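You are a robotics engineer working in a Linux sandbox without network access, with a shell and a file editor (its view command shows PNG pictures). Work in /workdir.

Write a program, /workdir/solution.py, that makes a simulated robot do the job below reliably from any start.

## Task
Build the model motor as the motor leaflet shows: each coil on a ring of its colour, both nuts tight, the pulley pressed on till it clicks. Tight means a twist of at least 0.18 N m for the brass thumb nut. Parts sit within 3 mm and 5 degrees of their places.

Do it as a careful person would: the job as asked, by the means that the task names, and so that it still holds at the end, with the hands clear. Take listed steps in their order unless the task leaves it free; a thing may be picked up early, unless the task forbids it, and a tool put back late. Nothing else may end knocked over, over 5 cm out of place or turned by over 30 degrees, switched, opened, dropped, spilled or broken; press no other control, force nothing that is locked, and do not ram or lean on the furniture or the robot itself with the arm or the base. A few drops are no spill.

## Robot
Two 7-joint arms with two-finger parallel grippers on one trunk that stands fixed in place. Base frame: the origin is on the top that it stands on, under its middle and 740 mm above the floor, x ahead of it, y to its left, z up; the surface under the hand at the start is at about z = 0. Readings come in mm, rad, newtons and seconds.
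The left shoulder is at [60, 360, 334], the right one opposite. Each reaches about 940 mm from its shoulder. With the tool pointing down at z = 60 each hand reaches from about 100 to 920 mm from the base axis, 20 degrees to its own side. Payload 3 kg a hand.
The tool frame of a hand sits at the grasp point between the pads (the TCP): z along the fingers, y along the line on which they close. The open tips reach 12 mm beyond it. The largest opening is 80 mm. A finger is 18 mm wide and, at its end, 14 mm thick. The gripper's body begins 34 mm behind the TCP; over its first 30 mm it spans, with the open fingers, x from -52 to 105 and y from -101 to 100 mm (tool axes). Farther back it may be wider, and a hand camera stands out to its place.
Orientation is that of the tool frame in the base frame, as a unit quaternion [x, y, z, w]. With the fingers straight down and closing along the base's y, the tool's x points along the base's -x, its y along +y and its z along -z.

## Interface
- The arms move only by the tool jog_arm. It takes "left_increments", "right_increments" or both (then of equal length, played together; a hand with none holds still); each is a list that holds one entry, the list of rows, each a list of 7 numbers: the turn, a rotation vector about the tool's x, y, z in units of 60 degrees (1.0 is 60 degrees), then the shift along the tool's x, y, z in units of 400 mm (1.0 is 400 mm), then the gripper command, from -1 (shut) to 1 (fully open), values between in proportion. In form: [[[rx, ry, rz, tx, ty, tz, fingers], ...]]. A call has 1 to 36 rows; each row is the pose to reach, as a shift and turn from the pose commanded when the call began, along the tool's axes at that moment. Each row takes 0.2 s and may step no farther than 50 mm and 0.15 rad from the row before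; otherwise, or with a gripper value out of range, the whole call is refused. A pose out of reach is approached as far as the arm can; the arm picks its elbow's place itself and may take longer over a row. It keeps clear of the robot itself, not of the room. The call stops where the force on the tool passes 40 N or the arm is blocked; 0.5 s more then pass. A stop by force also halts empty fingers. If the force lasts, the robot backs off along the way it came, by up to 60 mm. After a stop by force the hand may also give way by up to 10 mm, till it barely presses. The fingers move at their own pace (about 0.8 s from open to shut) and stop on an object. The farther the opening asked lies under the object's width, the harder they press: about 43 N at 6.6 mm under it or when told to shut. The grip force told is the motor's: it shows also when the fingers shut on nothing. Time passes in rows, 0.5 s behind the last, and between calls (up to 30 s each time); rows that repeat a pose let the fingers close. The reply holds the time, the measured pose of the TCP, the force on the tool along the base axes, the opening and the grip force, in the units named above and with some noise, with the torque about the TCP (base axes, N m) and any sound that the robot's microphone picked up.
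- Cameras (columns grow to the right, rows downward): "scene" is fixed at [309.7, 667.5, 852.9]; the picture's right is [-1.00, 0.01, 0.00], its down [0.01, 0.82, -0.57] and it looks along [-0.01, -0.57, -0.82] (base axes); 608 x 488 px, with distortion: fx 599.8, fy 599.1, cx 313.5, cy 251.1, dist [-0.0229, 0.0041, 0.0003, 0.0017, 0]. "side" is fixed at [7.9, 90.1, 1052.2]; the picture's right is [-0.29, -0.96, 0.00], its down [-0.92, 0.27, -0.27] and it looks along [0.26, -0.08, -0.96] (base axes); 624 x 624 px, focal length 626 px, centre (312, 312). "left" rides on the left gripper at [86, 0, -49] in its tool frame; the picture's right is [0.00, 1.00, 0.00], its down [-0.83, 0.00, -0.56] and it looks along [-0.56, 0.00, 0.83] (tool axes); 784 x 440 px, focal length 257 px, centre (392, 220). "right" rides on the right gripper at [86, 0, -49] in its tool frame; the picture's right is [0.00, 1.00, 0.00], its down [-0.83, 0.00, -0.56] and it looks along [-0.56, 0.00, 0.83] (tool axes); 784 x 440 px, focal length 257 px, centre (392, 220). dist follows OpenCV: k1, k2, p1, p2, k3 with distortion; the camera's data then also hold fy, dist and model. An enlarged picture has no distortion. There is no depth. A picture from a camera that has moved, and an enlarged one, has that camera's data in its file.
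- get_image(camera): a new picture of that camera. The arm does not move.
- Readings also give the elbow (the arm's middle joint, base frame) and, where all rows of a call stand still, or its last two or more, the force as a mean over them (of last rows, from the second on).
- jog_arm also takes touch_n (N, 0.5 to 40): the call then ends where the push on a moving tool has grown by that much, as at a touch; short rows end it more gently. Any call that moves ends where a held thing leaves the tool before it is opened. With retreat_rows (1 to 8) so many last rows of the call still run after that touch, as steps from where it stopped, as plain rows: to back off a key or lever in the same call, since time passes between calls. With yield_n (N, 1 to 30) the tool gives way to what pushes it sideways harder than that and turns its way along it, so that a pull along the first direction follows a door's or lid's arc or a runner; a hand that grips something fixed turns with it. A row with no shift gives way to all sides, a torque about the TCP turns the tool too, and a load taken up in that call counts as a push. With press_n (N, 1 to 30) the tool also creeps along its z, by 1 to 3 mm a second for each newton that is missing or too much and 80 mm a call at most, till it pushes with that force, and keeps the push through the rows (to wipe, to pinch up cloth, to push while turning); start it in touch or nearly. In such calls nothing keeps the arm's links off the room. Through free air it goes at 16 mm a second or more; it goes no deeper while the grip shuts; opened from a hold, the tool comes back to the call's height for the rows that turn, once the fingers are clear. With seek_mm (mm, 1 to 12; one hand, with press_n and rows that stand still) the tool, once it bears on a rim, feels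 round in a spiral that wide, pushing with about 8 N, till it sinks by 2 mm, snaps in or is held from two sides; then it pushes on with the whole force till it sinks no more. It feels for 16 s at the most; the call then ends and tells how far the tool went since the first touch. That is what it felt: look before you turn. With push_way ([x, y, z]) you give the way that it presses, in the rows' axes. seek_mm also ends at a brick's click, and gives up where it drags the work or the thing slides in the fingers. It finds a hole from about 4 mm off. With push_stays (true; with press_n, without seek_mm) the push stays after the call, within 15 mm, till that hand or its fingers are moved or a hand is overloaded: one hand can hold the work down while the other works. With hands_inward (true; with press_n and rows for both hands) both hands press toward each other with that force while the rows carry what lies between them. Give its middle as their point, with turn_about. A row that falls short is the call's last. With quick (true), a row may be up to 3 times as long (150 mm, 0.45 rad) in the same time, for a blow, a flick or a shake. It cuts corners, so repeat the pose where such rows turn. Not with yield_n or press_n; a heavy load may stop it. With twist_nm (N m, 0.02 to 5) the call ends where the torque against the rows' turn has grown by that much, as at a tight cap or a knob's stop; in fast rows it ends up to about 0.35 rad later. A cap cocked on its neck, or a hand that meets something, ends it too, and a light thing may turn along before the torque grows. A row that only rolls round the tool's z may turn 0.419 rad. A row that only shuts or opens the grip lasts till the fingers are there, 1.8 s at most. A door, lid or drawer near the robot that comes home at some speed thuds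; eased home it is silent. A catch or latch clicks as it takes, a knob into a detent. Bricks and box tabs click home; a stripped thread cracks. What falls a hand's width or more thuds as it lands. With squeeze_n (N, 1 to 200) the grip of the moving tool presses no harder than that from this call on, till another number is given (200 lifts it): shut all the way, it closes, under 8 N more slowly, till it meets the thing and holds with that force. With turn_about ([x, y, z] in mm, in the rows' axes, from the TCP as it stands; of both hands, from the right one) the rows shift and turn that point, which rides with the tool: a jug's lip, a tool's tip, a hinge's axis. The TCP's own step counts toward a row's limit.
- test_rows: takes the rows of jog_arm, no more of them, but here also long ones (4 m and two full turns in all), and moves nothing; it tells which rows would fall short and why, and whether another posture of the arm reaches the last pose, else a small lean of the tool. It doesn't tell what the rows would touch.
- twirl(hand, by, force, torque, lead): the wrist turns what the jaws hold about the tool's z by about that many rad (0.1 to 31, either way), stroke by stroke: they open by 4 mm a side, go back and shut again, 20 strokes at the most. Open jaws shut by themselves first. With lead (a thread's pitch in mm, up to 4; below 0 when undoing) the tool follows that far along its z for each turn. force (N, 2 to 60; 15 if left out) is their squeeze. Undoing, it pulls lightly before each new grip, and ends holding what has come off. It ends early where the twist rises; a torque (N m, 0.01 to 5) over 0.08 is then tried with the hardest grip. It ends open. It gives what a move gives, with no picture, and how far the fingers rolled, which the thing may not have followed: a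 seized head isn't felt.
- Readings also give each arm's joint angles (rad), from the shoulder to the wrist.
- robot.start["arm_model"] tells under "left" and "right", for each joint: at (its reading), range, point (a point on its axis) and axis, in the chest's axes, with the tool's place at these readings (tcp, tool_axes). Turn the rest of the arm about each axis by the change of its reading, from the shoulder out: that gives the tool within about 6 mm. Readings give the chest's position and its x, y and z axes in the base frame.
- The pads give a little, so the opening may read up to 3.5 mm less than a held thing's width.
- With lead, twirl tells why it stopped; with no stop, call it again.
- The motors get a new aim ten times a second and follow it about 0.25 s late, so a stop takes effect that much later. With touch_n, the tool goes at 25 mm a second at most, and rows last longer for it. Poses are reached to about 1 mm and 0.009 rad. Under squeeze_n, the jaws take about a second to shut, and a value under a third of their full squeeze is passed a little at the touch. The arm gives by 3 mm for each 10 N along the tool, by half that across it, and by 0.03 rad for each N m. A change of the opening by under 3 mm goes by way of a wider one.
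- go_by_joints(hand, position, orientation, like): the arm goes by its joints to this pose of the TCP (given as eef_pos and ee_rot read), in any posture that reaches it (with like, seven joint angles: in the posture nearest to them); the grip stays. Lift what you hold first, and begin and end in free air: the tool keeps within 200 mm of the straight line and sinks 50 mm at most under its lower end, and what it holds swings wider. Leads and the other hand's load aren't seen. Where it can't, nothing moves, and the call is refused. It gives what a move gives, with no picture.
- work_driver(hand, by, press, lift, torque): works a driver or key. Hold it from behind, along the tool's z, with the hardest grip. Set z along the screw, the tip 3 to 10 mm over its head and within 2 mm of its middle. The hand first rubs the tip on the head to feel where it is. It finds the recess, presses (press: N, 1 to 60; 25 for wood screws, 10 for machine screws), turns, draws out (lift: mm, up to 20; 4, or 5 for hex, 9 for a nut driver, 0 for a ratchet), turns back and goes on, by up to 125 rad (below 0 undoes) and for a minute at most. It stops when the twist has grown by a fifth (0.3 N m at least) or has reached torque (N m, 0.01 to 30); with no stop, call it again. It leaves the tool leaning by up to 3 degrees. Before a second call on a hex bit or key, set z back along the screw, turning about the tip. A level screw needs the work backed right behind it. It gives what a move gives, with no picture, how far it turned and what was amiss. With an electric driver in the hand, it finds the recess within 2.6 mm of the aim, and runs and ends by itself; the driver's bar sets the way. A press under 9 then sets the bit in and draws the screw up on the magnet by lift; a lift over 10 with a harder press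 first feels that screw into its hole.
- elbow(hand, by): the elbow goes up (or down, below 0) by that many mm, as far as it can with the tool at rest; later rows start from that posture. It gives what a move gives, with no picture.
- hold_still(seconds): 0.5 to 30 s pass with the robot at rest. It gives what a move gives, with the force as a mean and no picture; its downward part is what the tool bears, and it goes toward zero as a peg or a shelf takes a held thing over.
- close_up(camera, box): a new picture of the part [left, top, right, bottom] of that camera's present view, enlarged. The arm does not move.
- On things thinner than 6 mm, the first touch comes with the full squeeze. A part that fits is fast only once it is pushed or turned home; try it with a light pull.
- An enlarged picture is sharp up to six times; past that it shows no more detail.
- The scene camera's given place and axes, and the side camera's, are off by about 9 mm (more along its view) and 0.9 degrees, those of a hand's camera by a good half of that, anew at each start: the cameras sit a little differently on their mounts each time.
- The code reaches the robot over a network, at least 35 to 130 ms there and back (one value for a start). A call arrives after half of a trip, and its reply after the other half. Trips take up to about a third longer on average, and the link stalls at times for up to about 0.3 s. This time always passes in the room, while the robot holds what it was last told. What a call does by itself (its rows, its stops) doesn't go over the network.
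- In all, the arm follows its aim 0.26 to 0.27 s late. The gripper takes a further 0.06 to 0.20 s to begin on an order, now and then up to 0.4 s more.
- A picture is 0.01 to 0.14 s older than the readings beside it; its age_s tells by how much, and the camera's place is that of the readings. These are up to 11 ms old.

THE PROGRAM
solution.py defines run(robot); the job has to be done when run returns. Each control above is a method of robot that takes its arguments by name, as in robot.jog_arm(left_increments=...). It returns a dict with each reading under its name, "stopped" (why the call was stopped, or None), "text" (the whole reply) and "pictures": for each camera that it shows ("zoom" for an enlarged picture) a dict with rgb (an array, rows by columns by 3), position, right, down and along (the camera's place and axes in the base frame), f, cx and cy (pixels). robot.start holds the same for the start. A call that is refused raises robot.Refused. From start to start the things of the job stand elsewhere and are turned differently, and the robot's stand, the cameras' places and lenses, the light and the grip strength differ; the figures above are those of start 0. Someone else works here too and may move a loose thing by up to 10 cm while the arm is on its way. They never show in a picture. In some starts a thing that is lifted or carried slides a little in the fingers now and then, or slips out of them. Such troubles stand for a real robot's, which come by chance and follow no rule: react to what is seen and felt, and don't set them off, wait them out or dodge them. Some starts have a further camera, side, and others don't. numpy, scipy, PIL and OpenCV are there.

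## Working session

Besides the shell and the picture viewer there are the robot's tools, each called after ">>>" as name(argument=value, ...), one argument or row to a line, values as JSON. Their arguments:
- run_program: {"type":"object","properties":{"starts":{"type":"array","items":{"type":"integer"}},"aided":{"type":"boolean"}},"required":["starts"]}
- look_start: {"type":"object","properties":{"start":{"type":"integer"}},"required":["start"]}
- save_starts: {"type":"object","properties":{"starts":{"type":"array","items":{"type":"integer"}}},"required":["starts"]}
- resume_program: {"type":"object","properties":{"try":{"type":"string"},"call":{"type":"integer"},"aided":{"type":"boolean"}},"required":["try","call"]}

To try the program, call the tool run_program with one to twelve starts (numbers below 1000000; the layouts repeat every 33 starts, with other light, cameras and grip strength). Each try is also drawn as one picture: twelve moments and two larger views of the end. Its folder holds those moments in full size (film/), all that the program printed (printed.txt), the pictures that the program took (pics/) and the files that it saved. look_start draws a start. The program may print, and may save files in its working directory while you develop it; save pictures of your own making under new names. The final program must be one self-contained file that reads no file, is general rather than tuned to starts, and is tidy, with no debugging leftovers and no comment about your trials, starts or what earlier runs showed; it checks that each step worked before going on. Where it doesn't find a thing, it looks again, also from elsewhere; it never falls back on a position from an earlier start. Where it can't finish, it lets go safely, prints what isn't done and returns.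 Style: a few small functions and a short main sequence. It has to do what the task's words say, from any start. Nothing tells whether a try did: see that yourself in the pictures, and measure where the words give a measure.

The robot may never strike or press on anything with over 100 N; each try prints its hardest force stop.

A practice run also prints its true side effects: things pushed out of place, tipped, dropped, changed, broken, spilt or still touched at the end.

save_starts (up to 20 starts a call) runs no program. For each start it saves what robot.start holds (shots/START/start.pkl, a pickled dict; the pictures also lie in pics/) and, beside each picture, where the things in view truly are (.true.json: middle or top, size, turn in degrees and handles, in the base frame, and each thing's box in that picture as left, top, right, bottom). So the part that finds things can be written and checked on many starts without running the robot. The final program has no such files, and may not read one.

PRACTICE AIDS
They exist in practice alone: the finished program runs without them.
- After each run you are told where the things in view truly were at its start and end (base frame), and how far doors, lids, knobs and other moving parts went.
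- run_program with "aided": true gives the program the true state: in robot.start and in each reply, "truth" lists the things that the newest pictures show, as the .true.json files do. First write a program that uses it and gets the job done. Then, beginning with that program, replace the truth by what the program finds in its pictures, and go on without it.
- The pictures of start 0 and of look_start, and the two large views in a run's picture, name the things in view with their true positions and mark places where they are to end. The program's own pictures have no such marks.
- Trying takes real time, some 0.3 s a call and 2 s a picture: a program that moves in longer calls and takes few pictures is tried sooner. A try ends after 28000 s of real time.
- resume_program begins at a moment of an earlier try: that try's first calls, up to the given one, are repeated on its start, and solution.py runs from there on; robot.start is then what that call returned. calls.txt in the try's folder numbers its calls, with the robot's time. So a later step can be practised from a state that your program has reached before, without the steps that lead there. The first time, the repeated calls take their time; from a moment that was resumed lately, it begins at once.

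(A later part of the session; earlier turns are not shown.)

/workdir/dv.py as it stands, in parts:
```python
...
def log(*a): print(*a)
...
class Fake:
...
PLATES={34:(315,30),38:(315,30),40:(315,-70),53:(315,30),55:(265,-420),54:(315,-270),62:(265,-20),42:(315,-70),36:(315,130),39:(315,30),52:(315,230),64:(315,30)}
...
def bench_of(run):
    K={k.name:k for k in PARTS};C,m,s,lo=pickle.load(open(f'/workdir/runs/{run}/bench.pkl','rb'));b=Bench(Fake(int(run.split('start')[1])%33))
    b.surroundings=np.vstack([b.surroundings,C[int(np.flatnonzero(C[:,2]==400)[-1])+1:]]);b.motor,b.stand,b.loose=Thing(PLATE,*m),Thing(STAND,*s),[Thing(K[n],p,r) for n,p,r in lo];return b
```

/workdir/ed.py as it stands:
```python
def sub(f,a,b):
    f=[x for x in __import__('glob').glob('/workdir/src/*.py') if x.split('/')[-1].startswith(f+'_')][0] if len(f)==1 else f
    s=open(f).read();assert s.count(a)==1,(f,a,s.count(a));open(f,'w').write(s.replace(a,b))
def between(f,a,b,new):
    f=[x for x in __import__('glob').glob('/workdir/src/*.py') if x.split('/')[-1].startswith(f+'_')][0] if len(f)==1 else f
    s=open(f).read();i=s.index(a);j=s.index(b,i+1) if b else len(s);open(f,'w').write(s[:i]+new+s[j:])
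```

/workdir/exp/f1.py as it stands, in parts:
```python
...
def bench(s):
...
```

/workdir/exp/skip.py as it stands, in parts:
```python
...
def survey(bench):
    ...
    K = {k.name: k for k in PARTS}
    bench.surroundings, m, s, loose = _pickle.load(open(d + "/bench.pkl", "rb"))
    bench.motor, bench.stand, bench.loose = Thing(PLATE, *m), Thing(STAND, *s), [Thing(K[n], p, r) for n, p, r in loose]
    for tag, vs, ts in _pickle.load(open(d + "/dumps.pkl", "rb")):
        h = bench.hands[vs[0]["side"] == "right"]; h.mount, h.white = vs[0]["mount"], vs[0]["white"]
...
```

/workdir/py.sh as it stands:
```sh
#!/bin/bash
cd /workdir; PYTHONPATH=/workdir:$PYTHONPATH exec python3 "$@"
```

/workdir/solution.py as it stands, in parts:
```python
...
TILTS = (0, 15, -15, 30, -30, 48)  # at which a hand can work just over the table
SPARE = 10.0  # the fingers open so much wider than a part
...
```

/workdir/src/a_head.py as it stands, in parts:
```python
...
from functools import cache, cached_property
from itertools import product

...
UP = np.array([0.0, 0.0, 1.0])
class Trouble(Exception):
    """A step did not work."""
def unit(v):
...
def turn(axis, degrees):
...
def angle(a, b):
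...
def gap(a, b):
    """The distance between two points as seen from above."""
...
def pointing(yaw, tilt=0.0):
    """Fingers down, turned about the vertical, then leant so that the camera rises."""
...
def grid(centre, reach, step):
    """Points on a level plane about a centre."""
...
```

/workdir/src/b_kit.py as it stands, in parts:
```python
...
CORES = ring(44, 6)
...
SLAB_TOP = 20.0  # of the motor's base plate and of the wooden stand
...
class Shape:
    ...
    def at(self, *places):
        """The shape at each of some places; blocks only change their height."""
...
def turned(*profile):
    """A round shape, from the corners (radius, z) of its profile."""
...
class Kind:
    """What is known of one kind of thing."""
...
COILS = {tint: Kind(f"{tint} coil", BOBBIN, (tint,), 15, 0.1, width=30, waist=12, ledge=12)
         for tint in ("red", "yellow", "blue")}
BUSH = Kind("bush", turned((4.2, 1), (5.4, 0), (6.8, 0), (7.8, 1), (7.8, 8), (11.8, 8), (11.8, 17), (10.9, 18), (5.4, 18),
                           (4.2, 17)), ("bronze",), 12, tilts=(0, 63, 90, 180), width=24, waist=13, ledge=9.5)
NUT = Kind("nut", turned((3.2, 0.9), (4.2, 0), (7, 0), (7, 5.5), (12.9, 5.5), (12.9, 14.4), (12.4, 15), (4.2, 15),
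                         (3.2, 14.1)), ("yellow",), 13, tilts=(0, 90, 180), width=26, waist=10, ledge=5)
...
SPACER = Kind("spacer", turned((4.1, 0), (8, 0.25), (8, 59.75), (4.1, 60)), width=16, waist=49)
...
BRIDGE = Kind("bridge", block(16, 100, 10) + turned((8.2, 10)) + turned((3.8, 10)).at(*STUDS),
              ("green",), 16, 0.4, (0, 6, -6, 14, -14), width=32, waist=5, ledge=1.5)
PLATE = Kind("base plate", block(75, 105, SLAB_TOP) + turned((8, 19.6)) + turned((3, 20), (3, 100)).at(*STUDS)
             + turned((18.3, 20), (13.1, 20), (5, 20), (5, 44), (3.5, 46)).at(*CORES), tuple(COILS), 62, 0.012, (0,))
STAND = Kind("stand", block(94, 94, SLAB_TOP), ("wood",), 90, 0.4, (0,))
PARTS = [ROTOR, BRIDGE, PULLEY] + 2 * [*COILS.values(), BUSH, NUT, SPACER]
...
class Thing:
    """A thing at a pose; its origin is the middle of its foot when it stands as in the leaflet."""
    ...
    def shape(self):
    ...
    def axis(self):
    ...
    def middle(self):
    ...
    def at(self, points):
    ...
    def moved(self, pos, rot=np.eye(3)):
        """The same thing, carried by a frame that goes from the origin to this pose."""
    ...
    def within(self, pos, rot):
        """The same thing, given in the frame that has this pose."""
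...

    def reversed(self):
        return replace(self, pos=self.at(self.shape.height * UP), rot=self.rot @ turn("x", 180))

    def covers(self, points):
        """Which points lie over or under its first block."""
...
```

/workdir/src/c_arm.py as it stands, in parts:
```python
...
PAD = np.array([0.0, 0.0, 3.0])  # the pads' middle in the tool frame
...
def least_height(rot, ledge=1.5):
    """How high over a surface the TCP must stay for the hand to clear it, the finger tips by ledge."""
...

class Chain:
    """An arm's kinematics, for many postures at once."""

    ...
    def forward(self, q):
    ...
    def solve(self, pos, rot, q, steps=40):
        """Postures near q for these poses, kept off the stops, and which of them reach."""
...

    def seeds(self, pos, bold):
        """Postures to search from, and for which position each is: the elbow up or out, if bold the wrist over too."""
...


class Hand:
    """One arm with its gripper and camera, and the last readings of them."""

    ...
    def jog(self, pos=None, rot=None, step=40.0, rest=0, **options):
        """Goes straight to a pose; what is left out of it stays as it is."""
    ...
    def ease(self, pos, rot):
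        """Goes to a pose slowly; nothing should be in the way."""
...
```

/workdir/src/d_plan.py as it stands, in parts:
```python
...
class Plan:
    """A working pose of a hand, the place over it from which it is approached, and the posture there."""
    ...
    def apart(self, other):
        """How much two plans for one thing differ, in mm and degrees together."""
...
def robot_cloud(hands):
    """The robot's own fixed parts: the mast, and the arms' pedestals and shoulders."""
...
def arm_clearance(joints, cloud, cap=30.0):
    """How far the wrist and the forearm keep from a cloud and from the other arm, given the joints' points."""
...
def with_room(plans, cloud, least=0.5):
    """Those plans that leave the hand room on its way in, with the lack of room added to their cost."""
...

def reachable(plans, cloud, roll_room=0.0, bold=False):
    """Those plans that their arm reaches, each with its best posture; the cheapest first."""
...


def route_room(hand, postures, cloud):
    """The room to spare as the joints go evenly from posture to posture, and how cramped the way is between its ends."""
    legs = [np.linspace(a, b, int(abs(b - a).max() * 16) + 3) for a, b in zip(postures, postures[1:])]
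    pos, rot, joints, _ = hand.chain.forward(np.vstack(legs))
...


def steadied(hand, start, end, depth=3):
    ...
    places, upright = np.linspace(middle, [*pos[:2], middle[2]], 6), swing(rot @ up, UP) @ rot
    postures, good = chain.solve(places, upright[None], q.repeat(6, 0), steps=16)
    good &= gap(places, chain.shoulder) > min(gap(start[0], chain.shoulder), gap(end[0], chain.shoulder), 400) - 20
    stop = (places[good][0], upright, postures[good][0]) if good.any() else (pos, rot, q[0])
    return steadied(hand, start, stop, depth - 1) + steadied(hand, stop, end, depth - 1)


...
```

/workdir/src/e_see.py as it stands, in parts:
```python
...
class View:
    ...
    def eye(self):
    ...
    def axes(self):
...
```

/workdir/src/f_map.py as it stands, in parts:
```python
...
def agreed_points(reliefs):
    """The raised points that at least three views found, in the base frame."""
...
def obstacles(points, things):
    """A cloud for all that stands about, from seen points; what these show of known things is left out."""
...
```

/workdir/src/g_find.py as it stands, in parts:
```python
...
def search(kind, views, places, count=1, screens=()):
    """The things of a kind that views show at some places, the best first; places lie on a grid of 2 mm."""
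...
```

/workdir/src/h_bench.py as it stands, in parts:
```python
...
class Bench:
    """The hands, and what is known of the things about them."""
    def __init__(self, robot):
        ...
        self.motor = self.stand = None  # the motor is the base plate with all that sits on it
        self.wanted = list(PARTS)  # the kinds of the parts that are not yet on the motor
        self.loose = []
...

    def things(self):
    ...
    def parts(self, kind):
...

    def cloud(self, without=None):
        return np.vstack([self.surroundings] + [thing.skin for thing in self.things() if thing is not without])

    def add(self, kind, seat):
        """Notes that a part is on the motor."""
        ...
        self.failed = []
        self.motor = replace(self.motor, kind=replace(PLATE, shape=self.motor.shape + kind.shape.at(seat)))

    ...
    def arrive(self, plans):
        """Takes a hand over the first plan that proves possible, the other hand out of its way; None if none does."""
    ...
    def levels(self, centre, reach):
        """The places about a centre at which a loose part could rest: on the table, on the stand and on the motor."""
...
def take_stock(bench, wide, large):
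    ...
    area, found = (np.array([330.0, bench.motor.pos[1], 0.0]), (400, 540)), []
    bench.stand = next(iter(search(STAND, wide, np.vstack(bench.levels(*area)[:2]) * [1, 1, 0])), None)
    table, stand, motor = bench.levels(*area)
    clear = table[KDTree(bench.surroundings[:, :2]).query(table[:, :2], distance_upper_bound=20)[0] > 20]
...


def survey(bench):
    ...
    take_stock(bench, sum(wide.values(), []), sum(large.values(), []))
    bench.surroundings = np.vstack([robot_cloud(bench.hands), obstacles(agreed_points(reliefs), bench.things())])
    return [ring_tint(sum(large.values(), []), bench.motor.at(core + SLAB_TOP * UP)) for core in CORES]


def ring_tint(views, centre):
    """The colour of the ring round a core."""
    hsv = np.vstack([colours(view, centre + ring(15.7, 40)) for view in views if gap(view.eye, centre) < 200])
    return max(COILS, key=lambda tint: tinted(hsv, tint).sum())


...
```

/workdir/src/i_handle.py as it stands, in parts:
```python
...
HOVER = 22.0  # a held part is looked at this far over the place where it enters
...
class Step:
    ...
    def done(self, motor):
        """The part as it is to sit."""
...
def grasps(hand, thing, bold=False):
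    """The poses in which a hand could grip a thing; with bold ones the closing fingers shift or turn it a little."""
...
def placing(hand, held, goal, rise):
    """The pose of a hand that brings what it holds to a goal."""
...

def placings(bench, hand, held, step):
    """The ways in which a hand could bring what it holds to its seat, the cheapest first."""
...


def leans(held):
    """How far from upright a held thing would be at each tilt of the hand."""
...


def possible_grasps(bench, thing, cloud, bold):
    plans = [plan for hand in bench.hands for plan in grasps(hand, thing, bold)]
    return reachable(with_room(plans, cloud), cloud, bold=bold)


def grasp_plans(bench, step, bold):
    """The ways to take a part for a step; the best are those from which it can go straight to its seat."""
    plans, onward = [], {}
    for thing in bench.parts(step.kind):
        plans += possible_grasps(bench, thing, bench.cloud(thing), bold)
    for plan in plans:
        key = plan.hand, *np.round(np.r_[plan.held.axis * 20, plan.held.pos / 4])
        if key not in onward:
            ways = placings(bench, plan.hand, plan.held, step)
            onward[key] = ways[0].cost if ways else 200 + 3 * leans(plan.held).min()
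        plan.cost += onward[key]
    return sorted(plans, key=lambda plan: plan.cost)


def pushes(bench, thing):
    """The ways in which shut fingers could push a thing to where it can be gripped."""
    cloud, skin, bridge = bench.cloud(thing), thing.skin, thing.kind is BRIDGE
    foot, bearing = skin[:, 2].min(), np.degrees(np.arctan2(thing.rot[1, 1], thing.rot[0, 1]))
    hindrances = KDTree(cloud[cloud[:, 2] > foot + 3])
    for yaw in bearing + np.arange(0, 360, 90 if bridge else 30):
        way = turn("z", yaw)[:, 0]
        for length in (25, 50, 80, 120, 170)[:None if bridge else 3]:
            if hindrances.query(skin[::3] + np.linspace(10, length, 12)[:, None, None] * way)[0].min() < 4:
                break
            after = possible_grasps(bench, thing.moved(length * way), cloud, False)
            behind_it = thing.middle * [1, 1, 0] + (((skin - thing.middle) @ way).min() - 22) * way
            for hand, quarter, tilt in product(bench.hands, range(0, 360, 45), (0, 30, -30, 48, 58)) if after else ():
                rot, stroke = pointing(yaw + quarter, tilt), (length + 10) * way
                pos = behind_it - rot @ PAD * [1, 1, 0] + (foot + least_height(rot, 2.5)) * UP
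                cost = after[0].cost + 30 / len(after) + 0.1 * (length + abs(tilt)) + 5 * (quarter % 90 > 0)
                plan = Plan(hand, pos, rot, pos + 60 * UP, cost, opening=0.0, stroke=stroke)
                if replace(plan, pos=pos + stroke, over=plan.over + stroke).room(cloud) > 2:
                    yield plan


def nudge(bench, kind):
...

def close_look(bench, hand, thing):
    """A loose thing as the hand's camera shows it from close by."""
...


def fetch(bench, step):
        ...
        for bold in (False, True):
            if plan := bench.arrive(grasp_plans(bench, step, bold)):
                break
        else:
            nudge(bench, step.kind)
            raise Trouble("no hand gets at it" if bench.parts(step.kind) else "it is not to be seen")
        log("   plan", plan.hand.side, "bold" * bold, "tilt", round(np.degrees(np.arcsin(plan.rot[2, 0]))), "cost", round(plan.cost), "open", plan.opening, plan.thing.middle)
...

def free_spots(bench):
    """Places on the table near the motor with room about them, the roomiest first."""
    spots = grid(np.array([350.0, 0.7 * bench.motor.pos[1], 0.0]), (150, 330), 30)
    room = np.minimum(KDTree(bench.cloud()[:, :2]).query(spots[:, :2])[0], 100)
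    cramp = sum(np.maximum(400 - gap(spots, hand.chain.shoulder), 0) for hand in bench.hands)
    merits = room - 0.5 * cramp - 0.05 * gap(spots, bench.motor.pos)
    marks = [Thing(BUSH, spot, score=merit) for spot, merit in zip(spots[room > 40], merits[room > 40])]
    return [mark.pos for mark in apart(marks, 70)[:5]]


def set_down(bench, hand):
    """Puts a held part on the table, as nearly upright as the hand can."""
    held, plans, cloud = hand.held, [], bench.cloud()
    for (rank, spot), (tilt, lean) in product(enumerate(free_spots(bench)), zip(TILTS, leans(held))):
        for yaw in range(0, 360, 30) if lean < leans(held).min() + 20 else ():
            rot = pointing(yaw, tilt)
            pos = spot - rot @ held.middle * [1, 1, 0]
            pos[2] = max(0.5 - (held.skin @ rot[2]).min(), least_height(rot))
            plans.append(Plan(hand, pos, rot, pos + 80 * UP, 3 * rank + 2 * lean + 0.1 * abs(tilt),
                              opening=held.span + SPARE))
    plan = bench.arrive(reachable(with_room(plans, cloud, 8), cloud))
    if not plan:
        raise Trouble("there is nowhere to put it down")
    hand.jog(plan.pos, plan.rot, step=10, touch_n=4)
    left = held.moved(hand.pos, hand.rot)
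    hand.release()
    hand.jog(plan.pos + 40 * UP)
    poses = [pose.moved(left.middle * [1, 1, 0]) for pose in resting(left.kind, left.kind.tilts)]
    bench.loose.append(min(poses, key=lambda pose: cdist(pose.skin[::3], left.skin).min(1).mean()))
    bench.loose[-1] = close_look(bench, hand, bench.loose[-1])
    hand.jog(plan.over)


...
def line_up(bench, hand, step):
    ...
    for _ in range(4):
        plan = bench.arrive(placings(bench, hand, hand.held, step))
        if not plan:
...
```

```bash
cd /workdir
python3 - <<'E'
from ed import *
between('c','    def seeds(self, pos, bold):','class Hand:','''    def seeds(self, pos, wrists):
        """Postures with some ways of the wrist to search from, and for which position each is."""
        out, over = np.array([(0.9, -0.8, -0.9, 2.4, -0.7, 0.9), (0, 0.35, 0, 2.9, 2.3, 0)])
        mirror = [-1, 1, -1, 1, -1, 1]
        arms = (0, 0, 0, 2.4, 0, 0.9), out, out * mirror, over, over * mirror
        postures = np.array([(*arm, roll) for arm in arms for roll in (-2.2, 0.6) if wrist(arm) in wrists])
        owner, pick = np.nonzero(gap(pos, self.shoulder)[:, None] < [400 if wrist(q) else np.inf for q in postures])
        x, y, _ = (pos[owner] - self.shoulder).T
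        return postures[pick] + np.outer(np.arctan2(y, x) * np.sign(self.axes[0, 2]), np.eye(7)[0]), owner


''')
sub('c','class Chain:','''def wrist(q):
    """0, or 1 or -1 where the wrist is turned over to work near the shoulder; that can't change while holding."""
    return int(q[4] / 1.6)


class Chain:''')
between('d','def reachable(','def route_room','''def postures(hand, plans, wrists, roll_room):
    """The postures in which an arm reaches some plans, the cheapest first: plan, cost, posture at work and over it."""
    chain = hand.chain
    seeds, owner = chain.seeds(np.array([plan.pos for plan in plans]), wrists)
    if not len(owner):
        return []
    pos, rot, over = (np.array([getattr(plan, key) for plan in plans])[owner] for key in ("pos", "rot", "over"))
    q, good = chain.solve(pos, rot, seeds)
    q_over, good_over = chain.solve(over, rot, q, steps=16)
    strain = np.maximum(abs(chain.strain(q)), abs(chain.strain(q_over)))
    strain[:, 6] += roll_room
    cost = (8 * (strain ** 12).sum(1) + 2 * abs(q[:, 2]) + 2 * abs(q[:, 4]) + 0.4 * abs(q_over - hand.q).max(1)
            + 2 * abs(q_over - q).max(1))
    return [(plans[owner[k]], cost[k], q[k], q_over[k]) for k in cost.argsort() if good[k] and good_over[k]]


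def reachable(plans, cloud, wrists=(0,), roll_room=0.0):
    """Those plans that their arm reaches, with the best posture for each way of the wrist; the cheapest first."""
    found, cloud = {}, cloud[cloud[:, 2] > 25]
    for hand in {plan.hand for plan in plans}:
        for plan, cost, q, q_over in postures(hand, [plan for plan in plans if plan.hand is hand], wrists, roll_room):
            if wrist(q_over) in wrists and (plan, wrist(q_over)) not in found:
                room = min(arm_clearance(joints, cloud) for joints in hand.chain.forward(np.array([q, q_over]))[2])
                if room > 0:
                    cost += plan.cost + 0.3 * (30 - room) + 15 * abs(wrist(q_over))
                    found[plan, wrist(q_over)] = replace(plan, q=q_over, cost=cost)
    return sorted(found.values(), key=lambda plan: plan.cost)


''')
sub('d','def route_room(hand, postures, cloud):','def route_room(hand, way, cloud):')
sub('d','for a, b in zip(postures, postures[1:])]','for a, b in zip(way, way[1:])]')
sub('d','''    postures, good = chain.solve(places, upright[None], q.repeat(6, 0), steps=16)''','''    found, good = chain.solve(places, upright[None], q.repeat(6, 0), steps=16)''')
sub('d','upright, postures[good][0])','upright, found[good][0])')

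between('i','def placings(','def leans(','''def placings(bench, hand, held, q, step):
    """The ways in which a hand could bring what it holds from a posture to its seat, the cheapest first."""
    if step.kind is NUT and angle(held.axis, -UP) > 4:
        return []
    goal, cloud = step.done(bench.motor), bench.cloud()
    plans = [placing(hand, held, replace(goal, rot=goal.rot @ turn("z", yaw)), step.entry - step.seat[2] + HOVER)
             for yaw in range(0, 360, 180 if step.kind is BRIDGE else 15)]
    return reachable(with_room(plans, cloud), cloud, [wrist(q)], 0.15 * (step.kind is NUT))


''')
between('i','def possible_grasps(','def close_look(','''def possible_grasps(bench, thing, cloud, bold):
    plans = [plan for hand in bench.hands for plan in grasps(hand, thing, bold)]
    return reachable(with_room(plans, cloud), cloud, (0, 1, -1))


def grasp_plans(bench, step, things, bold):
    """The ways to take one of some things for a step; the best are those from which it can go straight to its seat."""
    plans, onward = [], {}
    for thing in things:
        plans += possible_grasps(bench, thing, bench.cloud(thing), bold)
    for plan in plans:
        key = plan.hand, wrist(plan.q), *np.round(np.r_[plan.held.axis * 20, plan.held.pos / 4])
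        if key not in onward:
            ways = placings(bench, plan.hand, plan.held, plan.q, step)
            onward[key] = ways[0].cost if ways else DETOUR + 3 * leans(plan.held).min()
        plan.cost += onward[key]
    return sorted(plans, key=lambda plan: plan.cost)


def shifts(bench, thing, lengths):
    """The level shifts of some lengths by which a thing would meet nothing."""
    cloud, skin = bench.cloud(thing), thing.skin
    hindrances = KDTree(cloud[cloud[:, 2] > skin[:, 2].min() + 3])
    for yaw in range(0, 360, 90 if thing.shape.blocks else 30):
        way = unit(turn("z", yaw) @ max(thing.rot.T[:2], key=lambda side: -abs(side[2])) * [1, 1, 0])
        for length in lengths:
            if hindrances.query(skin[::3] + np.linspace(10, length, 12)[:, None, None] * way)[0].min() < 4:
                break
            yield length * way


def pushes(bench, thing, shift, after):
    """The ways in which shut fingers could shift a thing, given the grasps that would be possible after it."""
    cloud, skin, way, plans = bench.cloud(thing), thing.skin, unit(shift), []
    start = thing.middle * [1, 1, 0] + (((skin - thing.middle) @ way).min() - 22) * way + skin[:, 2].min() * UP
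    for hand, yaw, tilt in product(bench.hands, range(0, 360, 45), (0, 30, -30, 48, 58)) if after else ():
        rot = pointing(np.degrees(np.arctan2(way[1], way[0])) + yaw, tilt)
        pos, stroke = start - rot @ PAD * [1, 1, 0] + least_height(rot, 2.5) * UP, shift + 10 * way
        cost = after[0].cost + 30 / len(after) + 0.1 * (np.linalg.norm(shift) + abs(tilt)) + 5 * (yaw % 90 > 0)
        plan = Plan(hand, pos, rot, pos + 60 * UP, cost, opening=0.0, stroke=stroke)
        plans += [plan] if replace(plan, pos=pos + stroke, over=plan.over + stroke).room(cloud) > 2 else []
    return reachable(with_room(plans, bench.cloud()), bench.cloud())


def nudge(bench, thing):
    """Pushes a part that no hand can grip out into the open, or else the stand a little away from it."""
    plans, stand = [], bench.stand
    for shift in shifts(bench, thing, (25, 50, 80, 120, 170)[:None if thing.kind is BRIDGE else 3]):
        plans += pushes(bench, thing, shift, possible_grasps(bench, thing.moved(shift), bench.cloud(thing), False))
    plan = bench.arrive(plans)
    if not plan and stand and not bench.stand_pushed:
        shift = max(shifts(bench, stand, [32]), key=lambda shift: shift @ (stand.pos - thing.pos), default=-UP)
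        cloud = np.vstack([bench.cloud(thing, stand), stand.skin + shift])
        plan = bench.arrive(pushes(bench, stand, shift, shift.any() and possible_grasps(bench, thing, cloud, True)))
        bench.stand_pushed = bool(plan)
    if plan:
        log("   nudge", plan.hand.side, plan.pos, plan.rot[:, 2].round(2).tolist(), plan.stroke)
        plan.hand.ease(plan.pos, plan.rot)
        plan.hand.jog(plan.pos + plan.stroke, step=10, touch_n=10)
        plan.hand.jog(plan.hand.aim[0] - 5 * unit(plan.stroke) + 60 * UP, step=20)


''')
E
grep -n "TILTS\|HOVER" src/i_handle.py | head -4
```

```text
4:TILTS = (0, 15, -15, 30, -30, 48, 58)  # at which a hand can work just over the table; the last is a bold one
6:HOVER = 22.0  # a held part is looked at this far over the place where it enters
34:    for yaw, tilt, offset, end in product(yaws, TILTS[:None if bold else -1], offsets, ends):
64:    plans = [placing(hand, held, replace(goal, rot=goal.rot @ turn("z", yaw)), step.entry - step.seat[2] + HOVER)
```

```bash
cd /workdir && python3 - <<'E'
from ed import *
between('i','def shifts(bench','def pushes(','''def free_shifts(bench, thing, lengths):
    """The level shifts of some lengths by which a thing would meet nothing."""
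    cloud, skin = bench.cloud(thing), thing.skin
    hindrances, side = KDTree(cloud[cloud[:, 2] > skin[:, 2].min() + 3]), thing.rot[:, abs(thing.rot[2]).argmin()]
    for yaw in range(0, 360, 90 if thing.shape.blocks else 30):
        way = turn("z", yaw) @ unit(side * [1, 1, 0])
        for length in lengths:
            if hindrances.query(skin[::3] + np.linspace(10, length, 12)[:, None, None] * way)[0].min() < 4:
                break
            yield length * way


''')
between('i','def nudge(','    if plan:\n        log("   nudge"','''def nudge(bench, thing):
    """Pushes a part that no hand can grip out into the open, or else the stand a little away from it."""
    plans, stand = [], bench.stand
    for shift in free_shifts(bench, thing, (25, 50, 80, 120, 170)[:None if thing.kind is BRIDGE else 3]):
        plans += pushes(bench, thing, shift, possible_grasps(bench, thing.moved(shift), bench.cloud(thing), False))
    for shift in free_shifts(bench, stand, [30]) if stand and not plans else ():
        if gap(stand.pos + shift, bench.stand_place) < 38 and shift @ (stand.pos - thing.pos) > 0:
            cloud = np.vstack([bench.cloud(thing, stand), stand.skin + shift])
            plans += pushes(bench, stand, shift, possible_grasps(bench, thing, cloud, True))
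    plan = bench.arrive(plans)
''')
sub('i','HOVER = 22.0  #','DETOUR = 200.0  # the cost of putting a part down and taking it anew\nHOVER = 22.0  #')
sub('i','''bench.arrive(grasp_plans(bench, step, bold))''','''bench.arrive(grasp_plans(bench, step, bench.parts(step.kind), bold))''')
sub('i','''            nudge(bench, step.kind)
            raise Trouble("no hand gets at it" if bench.parts(step.kind) else "it is not to be seen")''','''            if not bench.parts(step.kind):
                raise Trouble("it is not to be seen")
            nudge(bench, bench.parts(step.kind)[0])
            raise Trouble("no hand gets at it")''')
sub('i','placings(bench, hand, hand.held, step)','placings(bench, hand, hand.held, hand.q, step)')
between('i','def free_spots(','    if not plan:\n        raise Trouble("there is nowhere','''def free_spots(bench):
    """Places on the table with room about them; those that are roomy and near the motor come first."""
    spots = grid(np.array([320.0, 0.7 * bench.motor.pos[1], 0.0]), (180, 330), 30)
    room = np.minimum(KDTree(bench.cloud()[:, :2]).query(spots[:, :2])[0], 100)
    cramp = sum(np.maximum(400 - gap(spots, hand.chain.shoulder), 0) for hand in bench.hands)
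    merits = room - 0.5 * cramp - 0.05 * gap(spots, bench.motor.pos)
    marks = [Thing(BUSH, spot, score=merit) for spot, merit in zip(spots[room > 40], merits[room > 40])]
    return [mark.pos for mark in apart(marks, 55)]


def handy_spots(bench, step):
    """A few free spots from which the part of a step could be taken straight to its seat."""
    return list(islice((spot for spot in free_spots(bench) if any(
        plan.cost < DETOUR for plan in grasp_plans(bench, step, [Thing(step.kind, spot)], False))), 4))


def set_down(bench, hand, wished=()):
    """Puts a held part on the table, as nearly upright as the hand can, and on a spot wished for if it can."""
    held, plans, cloud = hand.held, [], bench.cloud()
    spots, others = [*wished, *free_spots(bench)[:8]], KDTree(cloud)
    for (rank, spot), (tilt, lean) in product(enumerate(spots), zip(TILTS, leans(held))):
        for yaw in range(0, 360, 30) if lean < leans(held).min() + 20 else ():
            rot = pointing(yaw, tilt)
            pos = spot - rot @ held.middle * [1, 1, 0]
            pos[2] = max(0.5 - (held.skin @ rot[2]).min(), least_height(rot))
            cost = 3 * rank + 30 * (rank >= len(wished)) + 2 * lean + 0.1 * abs(tilt)
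            if others.query(held.moved(pos, rot).skin[::3])[0].min() > 10:
                plans.append(Plan(hand, pos, rot, pos + 80 * UP, cost, opening=held.span + SPARE))
    plan = bench.arrive(reachable(with_room(plans, cloud, 8), cloud, [wrist(hand.q)]))
''')
sub('a','from itertools import product','from itertools import islice, product')
sub('b','''    def reversed(self):''','''    def plus(self, shape):
        """The same thing with a shape added to it."""
        return replace(self, kind=replace(self.kind, shape=self.shape + shape))

    def reversed(self):''')
sub('b','''STAND = Kind(''','''PEG = turned((4, 0), (4, 14))  # on the stand, inside each spacer
STAND = Kind(''')
sub('h','''        self.motor = replace(self.motor, kind=replace(PLATE, shape=self.motor.shape + kind.shape.at(seat)))''','''        self.motor = self.motor.plus(kind.shape.at(seat))''')
sub('h','''    def cloud(self, without=None):
        return np.vstack([self.surroundings] + [thing.skin for thing in self.things() if thing is not without])''','''    def cloud(self, *without):
        return np.vstack([self.surroundings] + [thing.skin for thing in self.things() if thing not in without])''')
sub('h','''        self.wanted = list(PARTS)''','''        self.stand_place = None  # where the stand was first seen
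        self.wanted = list(PARTS)''')
sub('h','''    bench.stand = next(iter(search(STAND, wide, np.vstack(bench.levels(*area)[:2]) * [1, 1, 0])), None)
''','''    for found_stand in search(STAND, wide, np.vstack(bench.levels(*area)[:2]) * [1, 1, 0])[:1]:
        if not bench.stand:
            bench.stand, bench.stand_place = found_stand, found_stand.pos
        elif gap(found_stand.pos, bench.stand.pos) > 4:
            bench.stand = found_stand
''')
sub('h','''    bench.surroundings = np.vstack([robot_cloud(bench.hands), obstacles(agreed_points(reliefs), bench.things())])
    return [ring_tint(sum(large.values(), []), bench.motor.at(core + SLAB_TOP * UP)) for core in CORES]
''','''    bench.surroundings = np.vstack([robot_cloud(bench.hands), obstacles(agreed_points(reliefs), bench.things())])
    for spacer in bench.parts(SPACER):
        if bench.stand and bench.stand.covers(spacer.pos) and spacer.axis[2] > 0.96:
            bench.stand = bench.stand.plus(PEG.at(spacer.within(bench.stand.pos, bench.stand.rot).pos))
    rings = [ring_tint(sum(large.values(), []), bench.motor.at(core + SLAB_TOP * UP)) for core in CORES]
    if any(rings.count(tint) != 2 for tint in COILS):
        raise Trouble("the colours of the rings are not clear")
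    return rings
''')
sub('dv.py',"[Thing(K[n],p,r) for n,p,r in lo];return b","""[Thing(K[n],p,r) for n,p,r in lo];b.stand_place=b.stand.pos
    for sp in b.parts(SPACER):
        if b.stand.covers(sp.pos): b.stand=b.stand.plus(PEG.at(sp.within(b.stand.pos,b.stand.rot).pos))
    return b""")
sub('exp/skip.py',"    for tag, vs, ts in","""    bench.stand_place = bench.stand.pos
    for sp in bench.parts(SPACER):
        if bench.stand.covers(sp.pos): bench.stand = bench.stand.plus(PEG.at(sp.within(bench.stand.pos, bench.stand.rot).pos))
    for tag, vs, ts in""")
sub('exp/skip.py',"    bench.surroundings, m, s, loose = _pickle.load(open(d + \"/bench.pkl\", \"rb\"))","""    C, m, s, loose = _pickle.load(open(d + "/bench.pkl", "rb"))
    bench.surroundings = np.vstack([bench.surroundings, C[int(np.flatnonzero(C[:, 2] == 400)[-1]) + 1:]])""")
E
cat > exp/f2.py <<'E'
# offline feasibility of the whole sequence, on surveyed runs
from dv import *
import dv
from multiprocessing import Pool
K={k.name:k for k in PARTS}
def load(s):
    if isinstance(s,str): return bench_of(s)
    C,st,lo=pickle.load(open(f'v/B{s}.pkl','rb'));b=Bench(Fake(s%33))
    b.motor=Thing(PLATE,np.array([*PLATES[s],.3]));b.stand=Thing(STAND,*st);b.stand_place=b.stand.pos;b.loose=[Thing(K[n],p,r) for n,p,r in lo];b.surroundings=np.vstack([b.surroundings,C]);return b
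def go(s):
    b=load(s);o=[];t=time.time();got=[]
    b.arrive=lambda plans:got.append(plans)
    for step in leaflet(['yellow','blue','red']*2):
        pl=grasp_plans(b,step,b.parts(step.kind),False);bold=not pl
        if bold: pl=grasp_plans(b,step,b.parts(step.kind),True)
        if pl:
            p=pl[0];b.loose.remove(p.thing);tilt=np.degrees(np.arcsin(p.rot[2,0]))
            if bold or p.cost>80 or len(pl)<4 or wrist(p.q): o.append(f"{step.kind.name[:3]}:{p.hand.side[0]}{tilt:.0f}/{p.cost:.0f}/{len(pl)}"+(f"BOLD{p.opening}" if bold else "")+"W"*abs(wrist(p.q)))
            if p.cost>200: o.append(str([x[:2].round().tolist() for x in handy_spots(b,step)][:2]))
        elif b.parts(step.kind):
            th=b.parts(step.kind)[0];nudge(b,th);P=sorted(got[-1],key=lambda p:p.cost)
            o.append(f"{step.kind.name[:3]}:NONE{th.middle[:2].round()} push{len(P)} {(P[0].pos.round(),P[0].stroke.round()) if P else ''}");b.loose.remove(th)
        else: o.append("missing "+step.kind.name)
        b.add(step.kind,step.seat)
    print(s,'L',(int(s.split('start')[1]) if isinstance(s,str) else s)%33,round(time.time()-t),' '.join(o),flush=True)
def runs():
    R={}
    for f in sorted(glob.glob('runs/*/bench.pkl')): r=f.split('/')[1];R[int(r.split('start')[1])%33]=r
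    for s in PLATES: R.setdefault(s%33,s)
    return R
if __name__=='__main__':
    R=runs();want=list(map(int,sys.argv[1:])) or sorted(R)
    with Pool(2) as p: p.map(go,[R[i] for i in want],1)
E
OMP_NUM_THREADS=1 ./py.sh exp/f2.py 5 22 19 12 6 2
```

```text
028_start170 L 5 109 bus:NONE[ 199. -356.] push23 (array([ 290., -364.,   14.]), array([ 6., 40.,  0.])) nut:r-30/217/17 [[470.0, 320.0], [410.0, 260.0]]
028_start187 L 22 162 yel:r30/231/16 [[500.0, -84.0], [470.0, -24.0]] blu:r48/230/9 [[260.0, -114.0], [200.0, -114.0]] bus:r0/395/3 [[410.0, -144.0], [470.0, -114.0]] nut:r0/80/25W
029_start210 L 12 63 
028_start184 L 19 142 yel:l-15/85/10W nut:r30/237/1BOLD59 [[500.0, -109.0], [470.0, -169.0]] pul:l58/32/3BOLD40
028_start171 L 6 68 bri:NONE[441. 205.] push16 (array([447.,  83.,  14.]), array([ -7., 130.,   0.])) bus:r58/41/34BOLD30
029_start200 L 2 97 nut:l58/226/11BOLD32 [[440.0, 131.0], [440.0, 191.0]]
```

```bash
cd /workdir && sed -n '/^def fetch/,$p' src/i_handle.py | head -120
```

```text
def fetch(bench, step):
    """Takes a part for a step, and tells which hand holds it."""
    for _ in range(3):
        for bold in (False, True):
            if plan := bench.arrive(grasp_plans(bench, step, bench.parts(step.kind), bold)):
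                break
        else:
            if not bench.parts(step.kind):
                raise Trouble("it is not to be seen")
            nudge(bench, bench.parts(step.kind)[0])
            raise Trouble("no hand gets at it")
        log("   plan", plan.hand.side, "bold" * bold, "tilt", round(np.degrees(np.arcsin(plan.rot[2, 0]))), "cost", round(plan.cost), "open", plan.opening, plan.thing.middle)
        hand = plan.hand
        hand.ease(plan.short(40), plan.rot)
        seen = close_look(bench, hand, plan.thing)
        bench.loose[bench.loose.index(plan.thing)] = seen
        aim = min(grasps(hand, seen, bold), key=plan.apart)
        if plan.apart(aim) < 12:
            break
        hand.jog(plan.over)
    else:
        raise Trouble("it does not look the same twice")
    hand.go(aim.short(25), aim.rot)
    hand.ease(aim.pos, aim.rot)
    hand.fingers(0)
    if not -4.5 < hand.width - aim.held.span < 1.5:
        raise Trouble("the fingers did not close on it")
    held = aim.held.moved(hand.rot.T @ (aim.pos - hand.pos) * [1, 0, 1])
    hand.ease(aim.short(15), aim.rot)
    bench.loose.remove(seen)
    hand.held = held
    hand.jog(aim.over, step=20)
    return hand


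def free_spots(bench):
    """Places on the table with room about them; those that are roomy and near the motor come first."""
    spots = grid(np.array([320.0, 0.7 * bench.motor.pos[1], 0.0]), (180, 330), 30)
    room = np.minimum(KDTree(bench.cloud()[:, :2]).query(spots[:, :2])[0], 100)
    cramp = sum(np.maximum(400 - gap(spots, hand.chain.shoulder), 0) for hand in bench.hands)
    merits = room - 0.5 * cramp - 0.05 * gap(spots, bench.motor.pos)
    marks = [Thing(BUSH, spot, score=merit) for spot, merit in zip(spots[room > 40], merits[room > 40])]
    return [mark.pos for mark in apart(marks, 55)]


def handy_spots(bench, step):
    """A few free spots from which the part of a step could be taken straight to its seat."""
    return list(islice((spot for spot in free_spots(bench) if any(
        plan.cost < DETOUR for plan in grasp_plans(bench, step, [Thing(step.kind, spot)], False))), 4))


def set_down(bench, hand, wished=()):
    """Puts a held part on the table, as nearly upright as the hand can, and on a spot wished for if it can."""
    held, plans, cloud = hand.held, [], bench.cloud()
    spots, others = [*wished, *free_spots(bench)[:8]], KDTree(cloud)
    for (rank, spot), (tilt, lean) in product(enumerate(spots), zip(TILTS, leans(held))):
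        for yaw in range(0, 360, 30) if lean < leans(held).min() + 20 else ():
            rot = pointing(yaw, tilt)
            pos = spot - rot @ held.middle * [1, 1, 0]
            pos[2] = max(0.5 - (held.skin @ rot[2]).min(), least_height(rot))
            cost = 3 * rank + 30 * (rank >= len(wished)) + 2 * lean + 0.1 * abs(tilt)
            if others.query(held.moved(pos, rot).skin[::3])[0].min() > 10:
                plans.append(Plan(hand, pos, rot, pos + 80 * UP, cost, opening=held.span + SPARE))
    plan = bench.arrive(reachable(with_room(plans, cloud, 8), cloud, [wrist(hand.q)]))
    if not plan:
        raise Trouble("there is nowhere to put it down")
    hand.jog(plan.pos, plan.rot, step=10, touch_n=4)
    left = held.moved(hand.pos, hand.rot)
    hand.release()
    hand.jog(plan.pos + 40 * UP)
    poses = [pose.moved(left.middle * [1, 1, 0]) for pose in resting(left.kind, left.kind.tilts)]
    bench.loose.append(min(poses, key=lambda pose: cdist(pose.skin[::3], left.skin).min(1).mean()))
    bench.loose[-1] = close_look(bench, hand, bench.loose[-1])
    hand.jog(plan.over)


# ---------------------------------------------------------------- putting parts on the motor

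def in_hand(hand):
    """The held part in the tool frame, as the hand's camera shows it; between the pads it can slide down and swing."""
    held, pad, across = hand.held.moved(hand.pos, hand.rot), hand.pos + hand.rot @ PAD, hand.rot[:, 1]
    view, found = look(hand, held.middle, 2 * np.ptp(held.skin, axis=0).max() + 50), []
    axes = np.c_[np.cross(across, UP), across, UP]
    for swings, rises in (([0], [0]), ([0], range(-25, 7)), (np.linspace(-0.7, 0.7, 14), range(-24, 7, 2))):
        shifts = np.array(list(product((-1.5, 0, 1.5), (-1, 0, 1), rises))) @ axes.T
        guess = best(placed(held.moved(-pad).moved(pad, spin(a * across)), view, shifts) for a in swings)
        found.append(fit(guess, [view], [0.5, 0.5, 1, 0.01, 0.03, 0.01], scales(held, [view], 1.0), axes))
    seen = max(found, key=lambda thing: thing.score - 0.08 * found.index(thing))
    new = seen.within(hand.pos, hand.rot)
    dump("hand", [view], guess=held, found=[seen])
    log("   in hand", new.pos - hand.held.pos, np.degrees(Rotation.from_matrix(new.rot @ hand.held.rot.T).as_rotvec()), [round(float(f.score), 2) for f in found], "at", new.pos)
    if seen.score < 0.6 * SURE:
        raise Trouble("the camera does not show it between the fingers")
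    return seen.within(hand.pos, hand.rot)


def line_up(bench, hand, step):
    """Brings the held part over its seat, by sight; gives the pose that seats it, or None if there is no way."""
    for _ in range(4):
        plan = bench.arrive(placings(bench, hand, hand.held, hand.q, step))
        if not plan:
            return None
        goal, before = plan.thing.within(bench.motor.pos, bench.motor.rot), bench.motor
        hand.held = in_hand(hand)
        bench.motor = refound(bench.motor, [look(hand)], [hand.held.moved(hand.pos, hand.rot)])
        if bench.motor.score < 0.8 * SURE:
            raise Trouble("the base plate is not where it was")
        log("   motor", bench.motor.pos, bench.motor.pos - before.pos, round(np.degrees(np.arctan2(bench.motor.rot[1, 0], bench.motor.rot[0, 0])), 2), round(bench.motor.score, 2))
        aim = placing(hand, hand.held, goal.moved(bench.motor.pos, bench.motor.rot), plan.over[2] - plan.pos[2])
        if plan.apart(aim) < 8:
            return aim
    raise Trouble("it does not stay over its seat")


def lower(hand, aim, enough):
    """Lowers a part, feeling for the way in if it catches; True if it gets to within enough of its seat."""
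    hand.jog(aim.pos - 6 * UP, aim.rot, step=5, touch_n=5)
    log("   depth", hand.pos - aim.pos)
    for _ in range(2):
        if hand.pos[2] > aim.pos[2] + enough:
```

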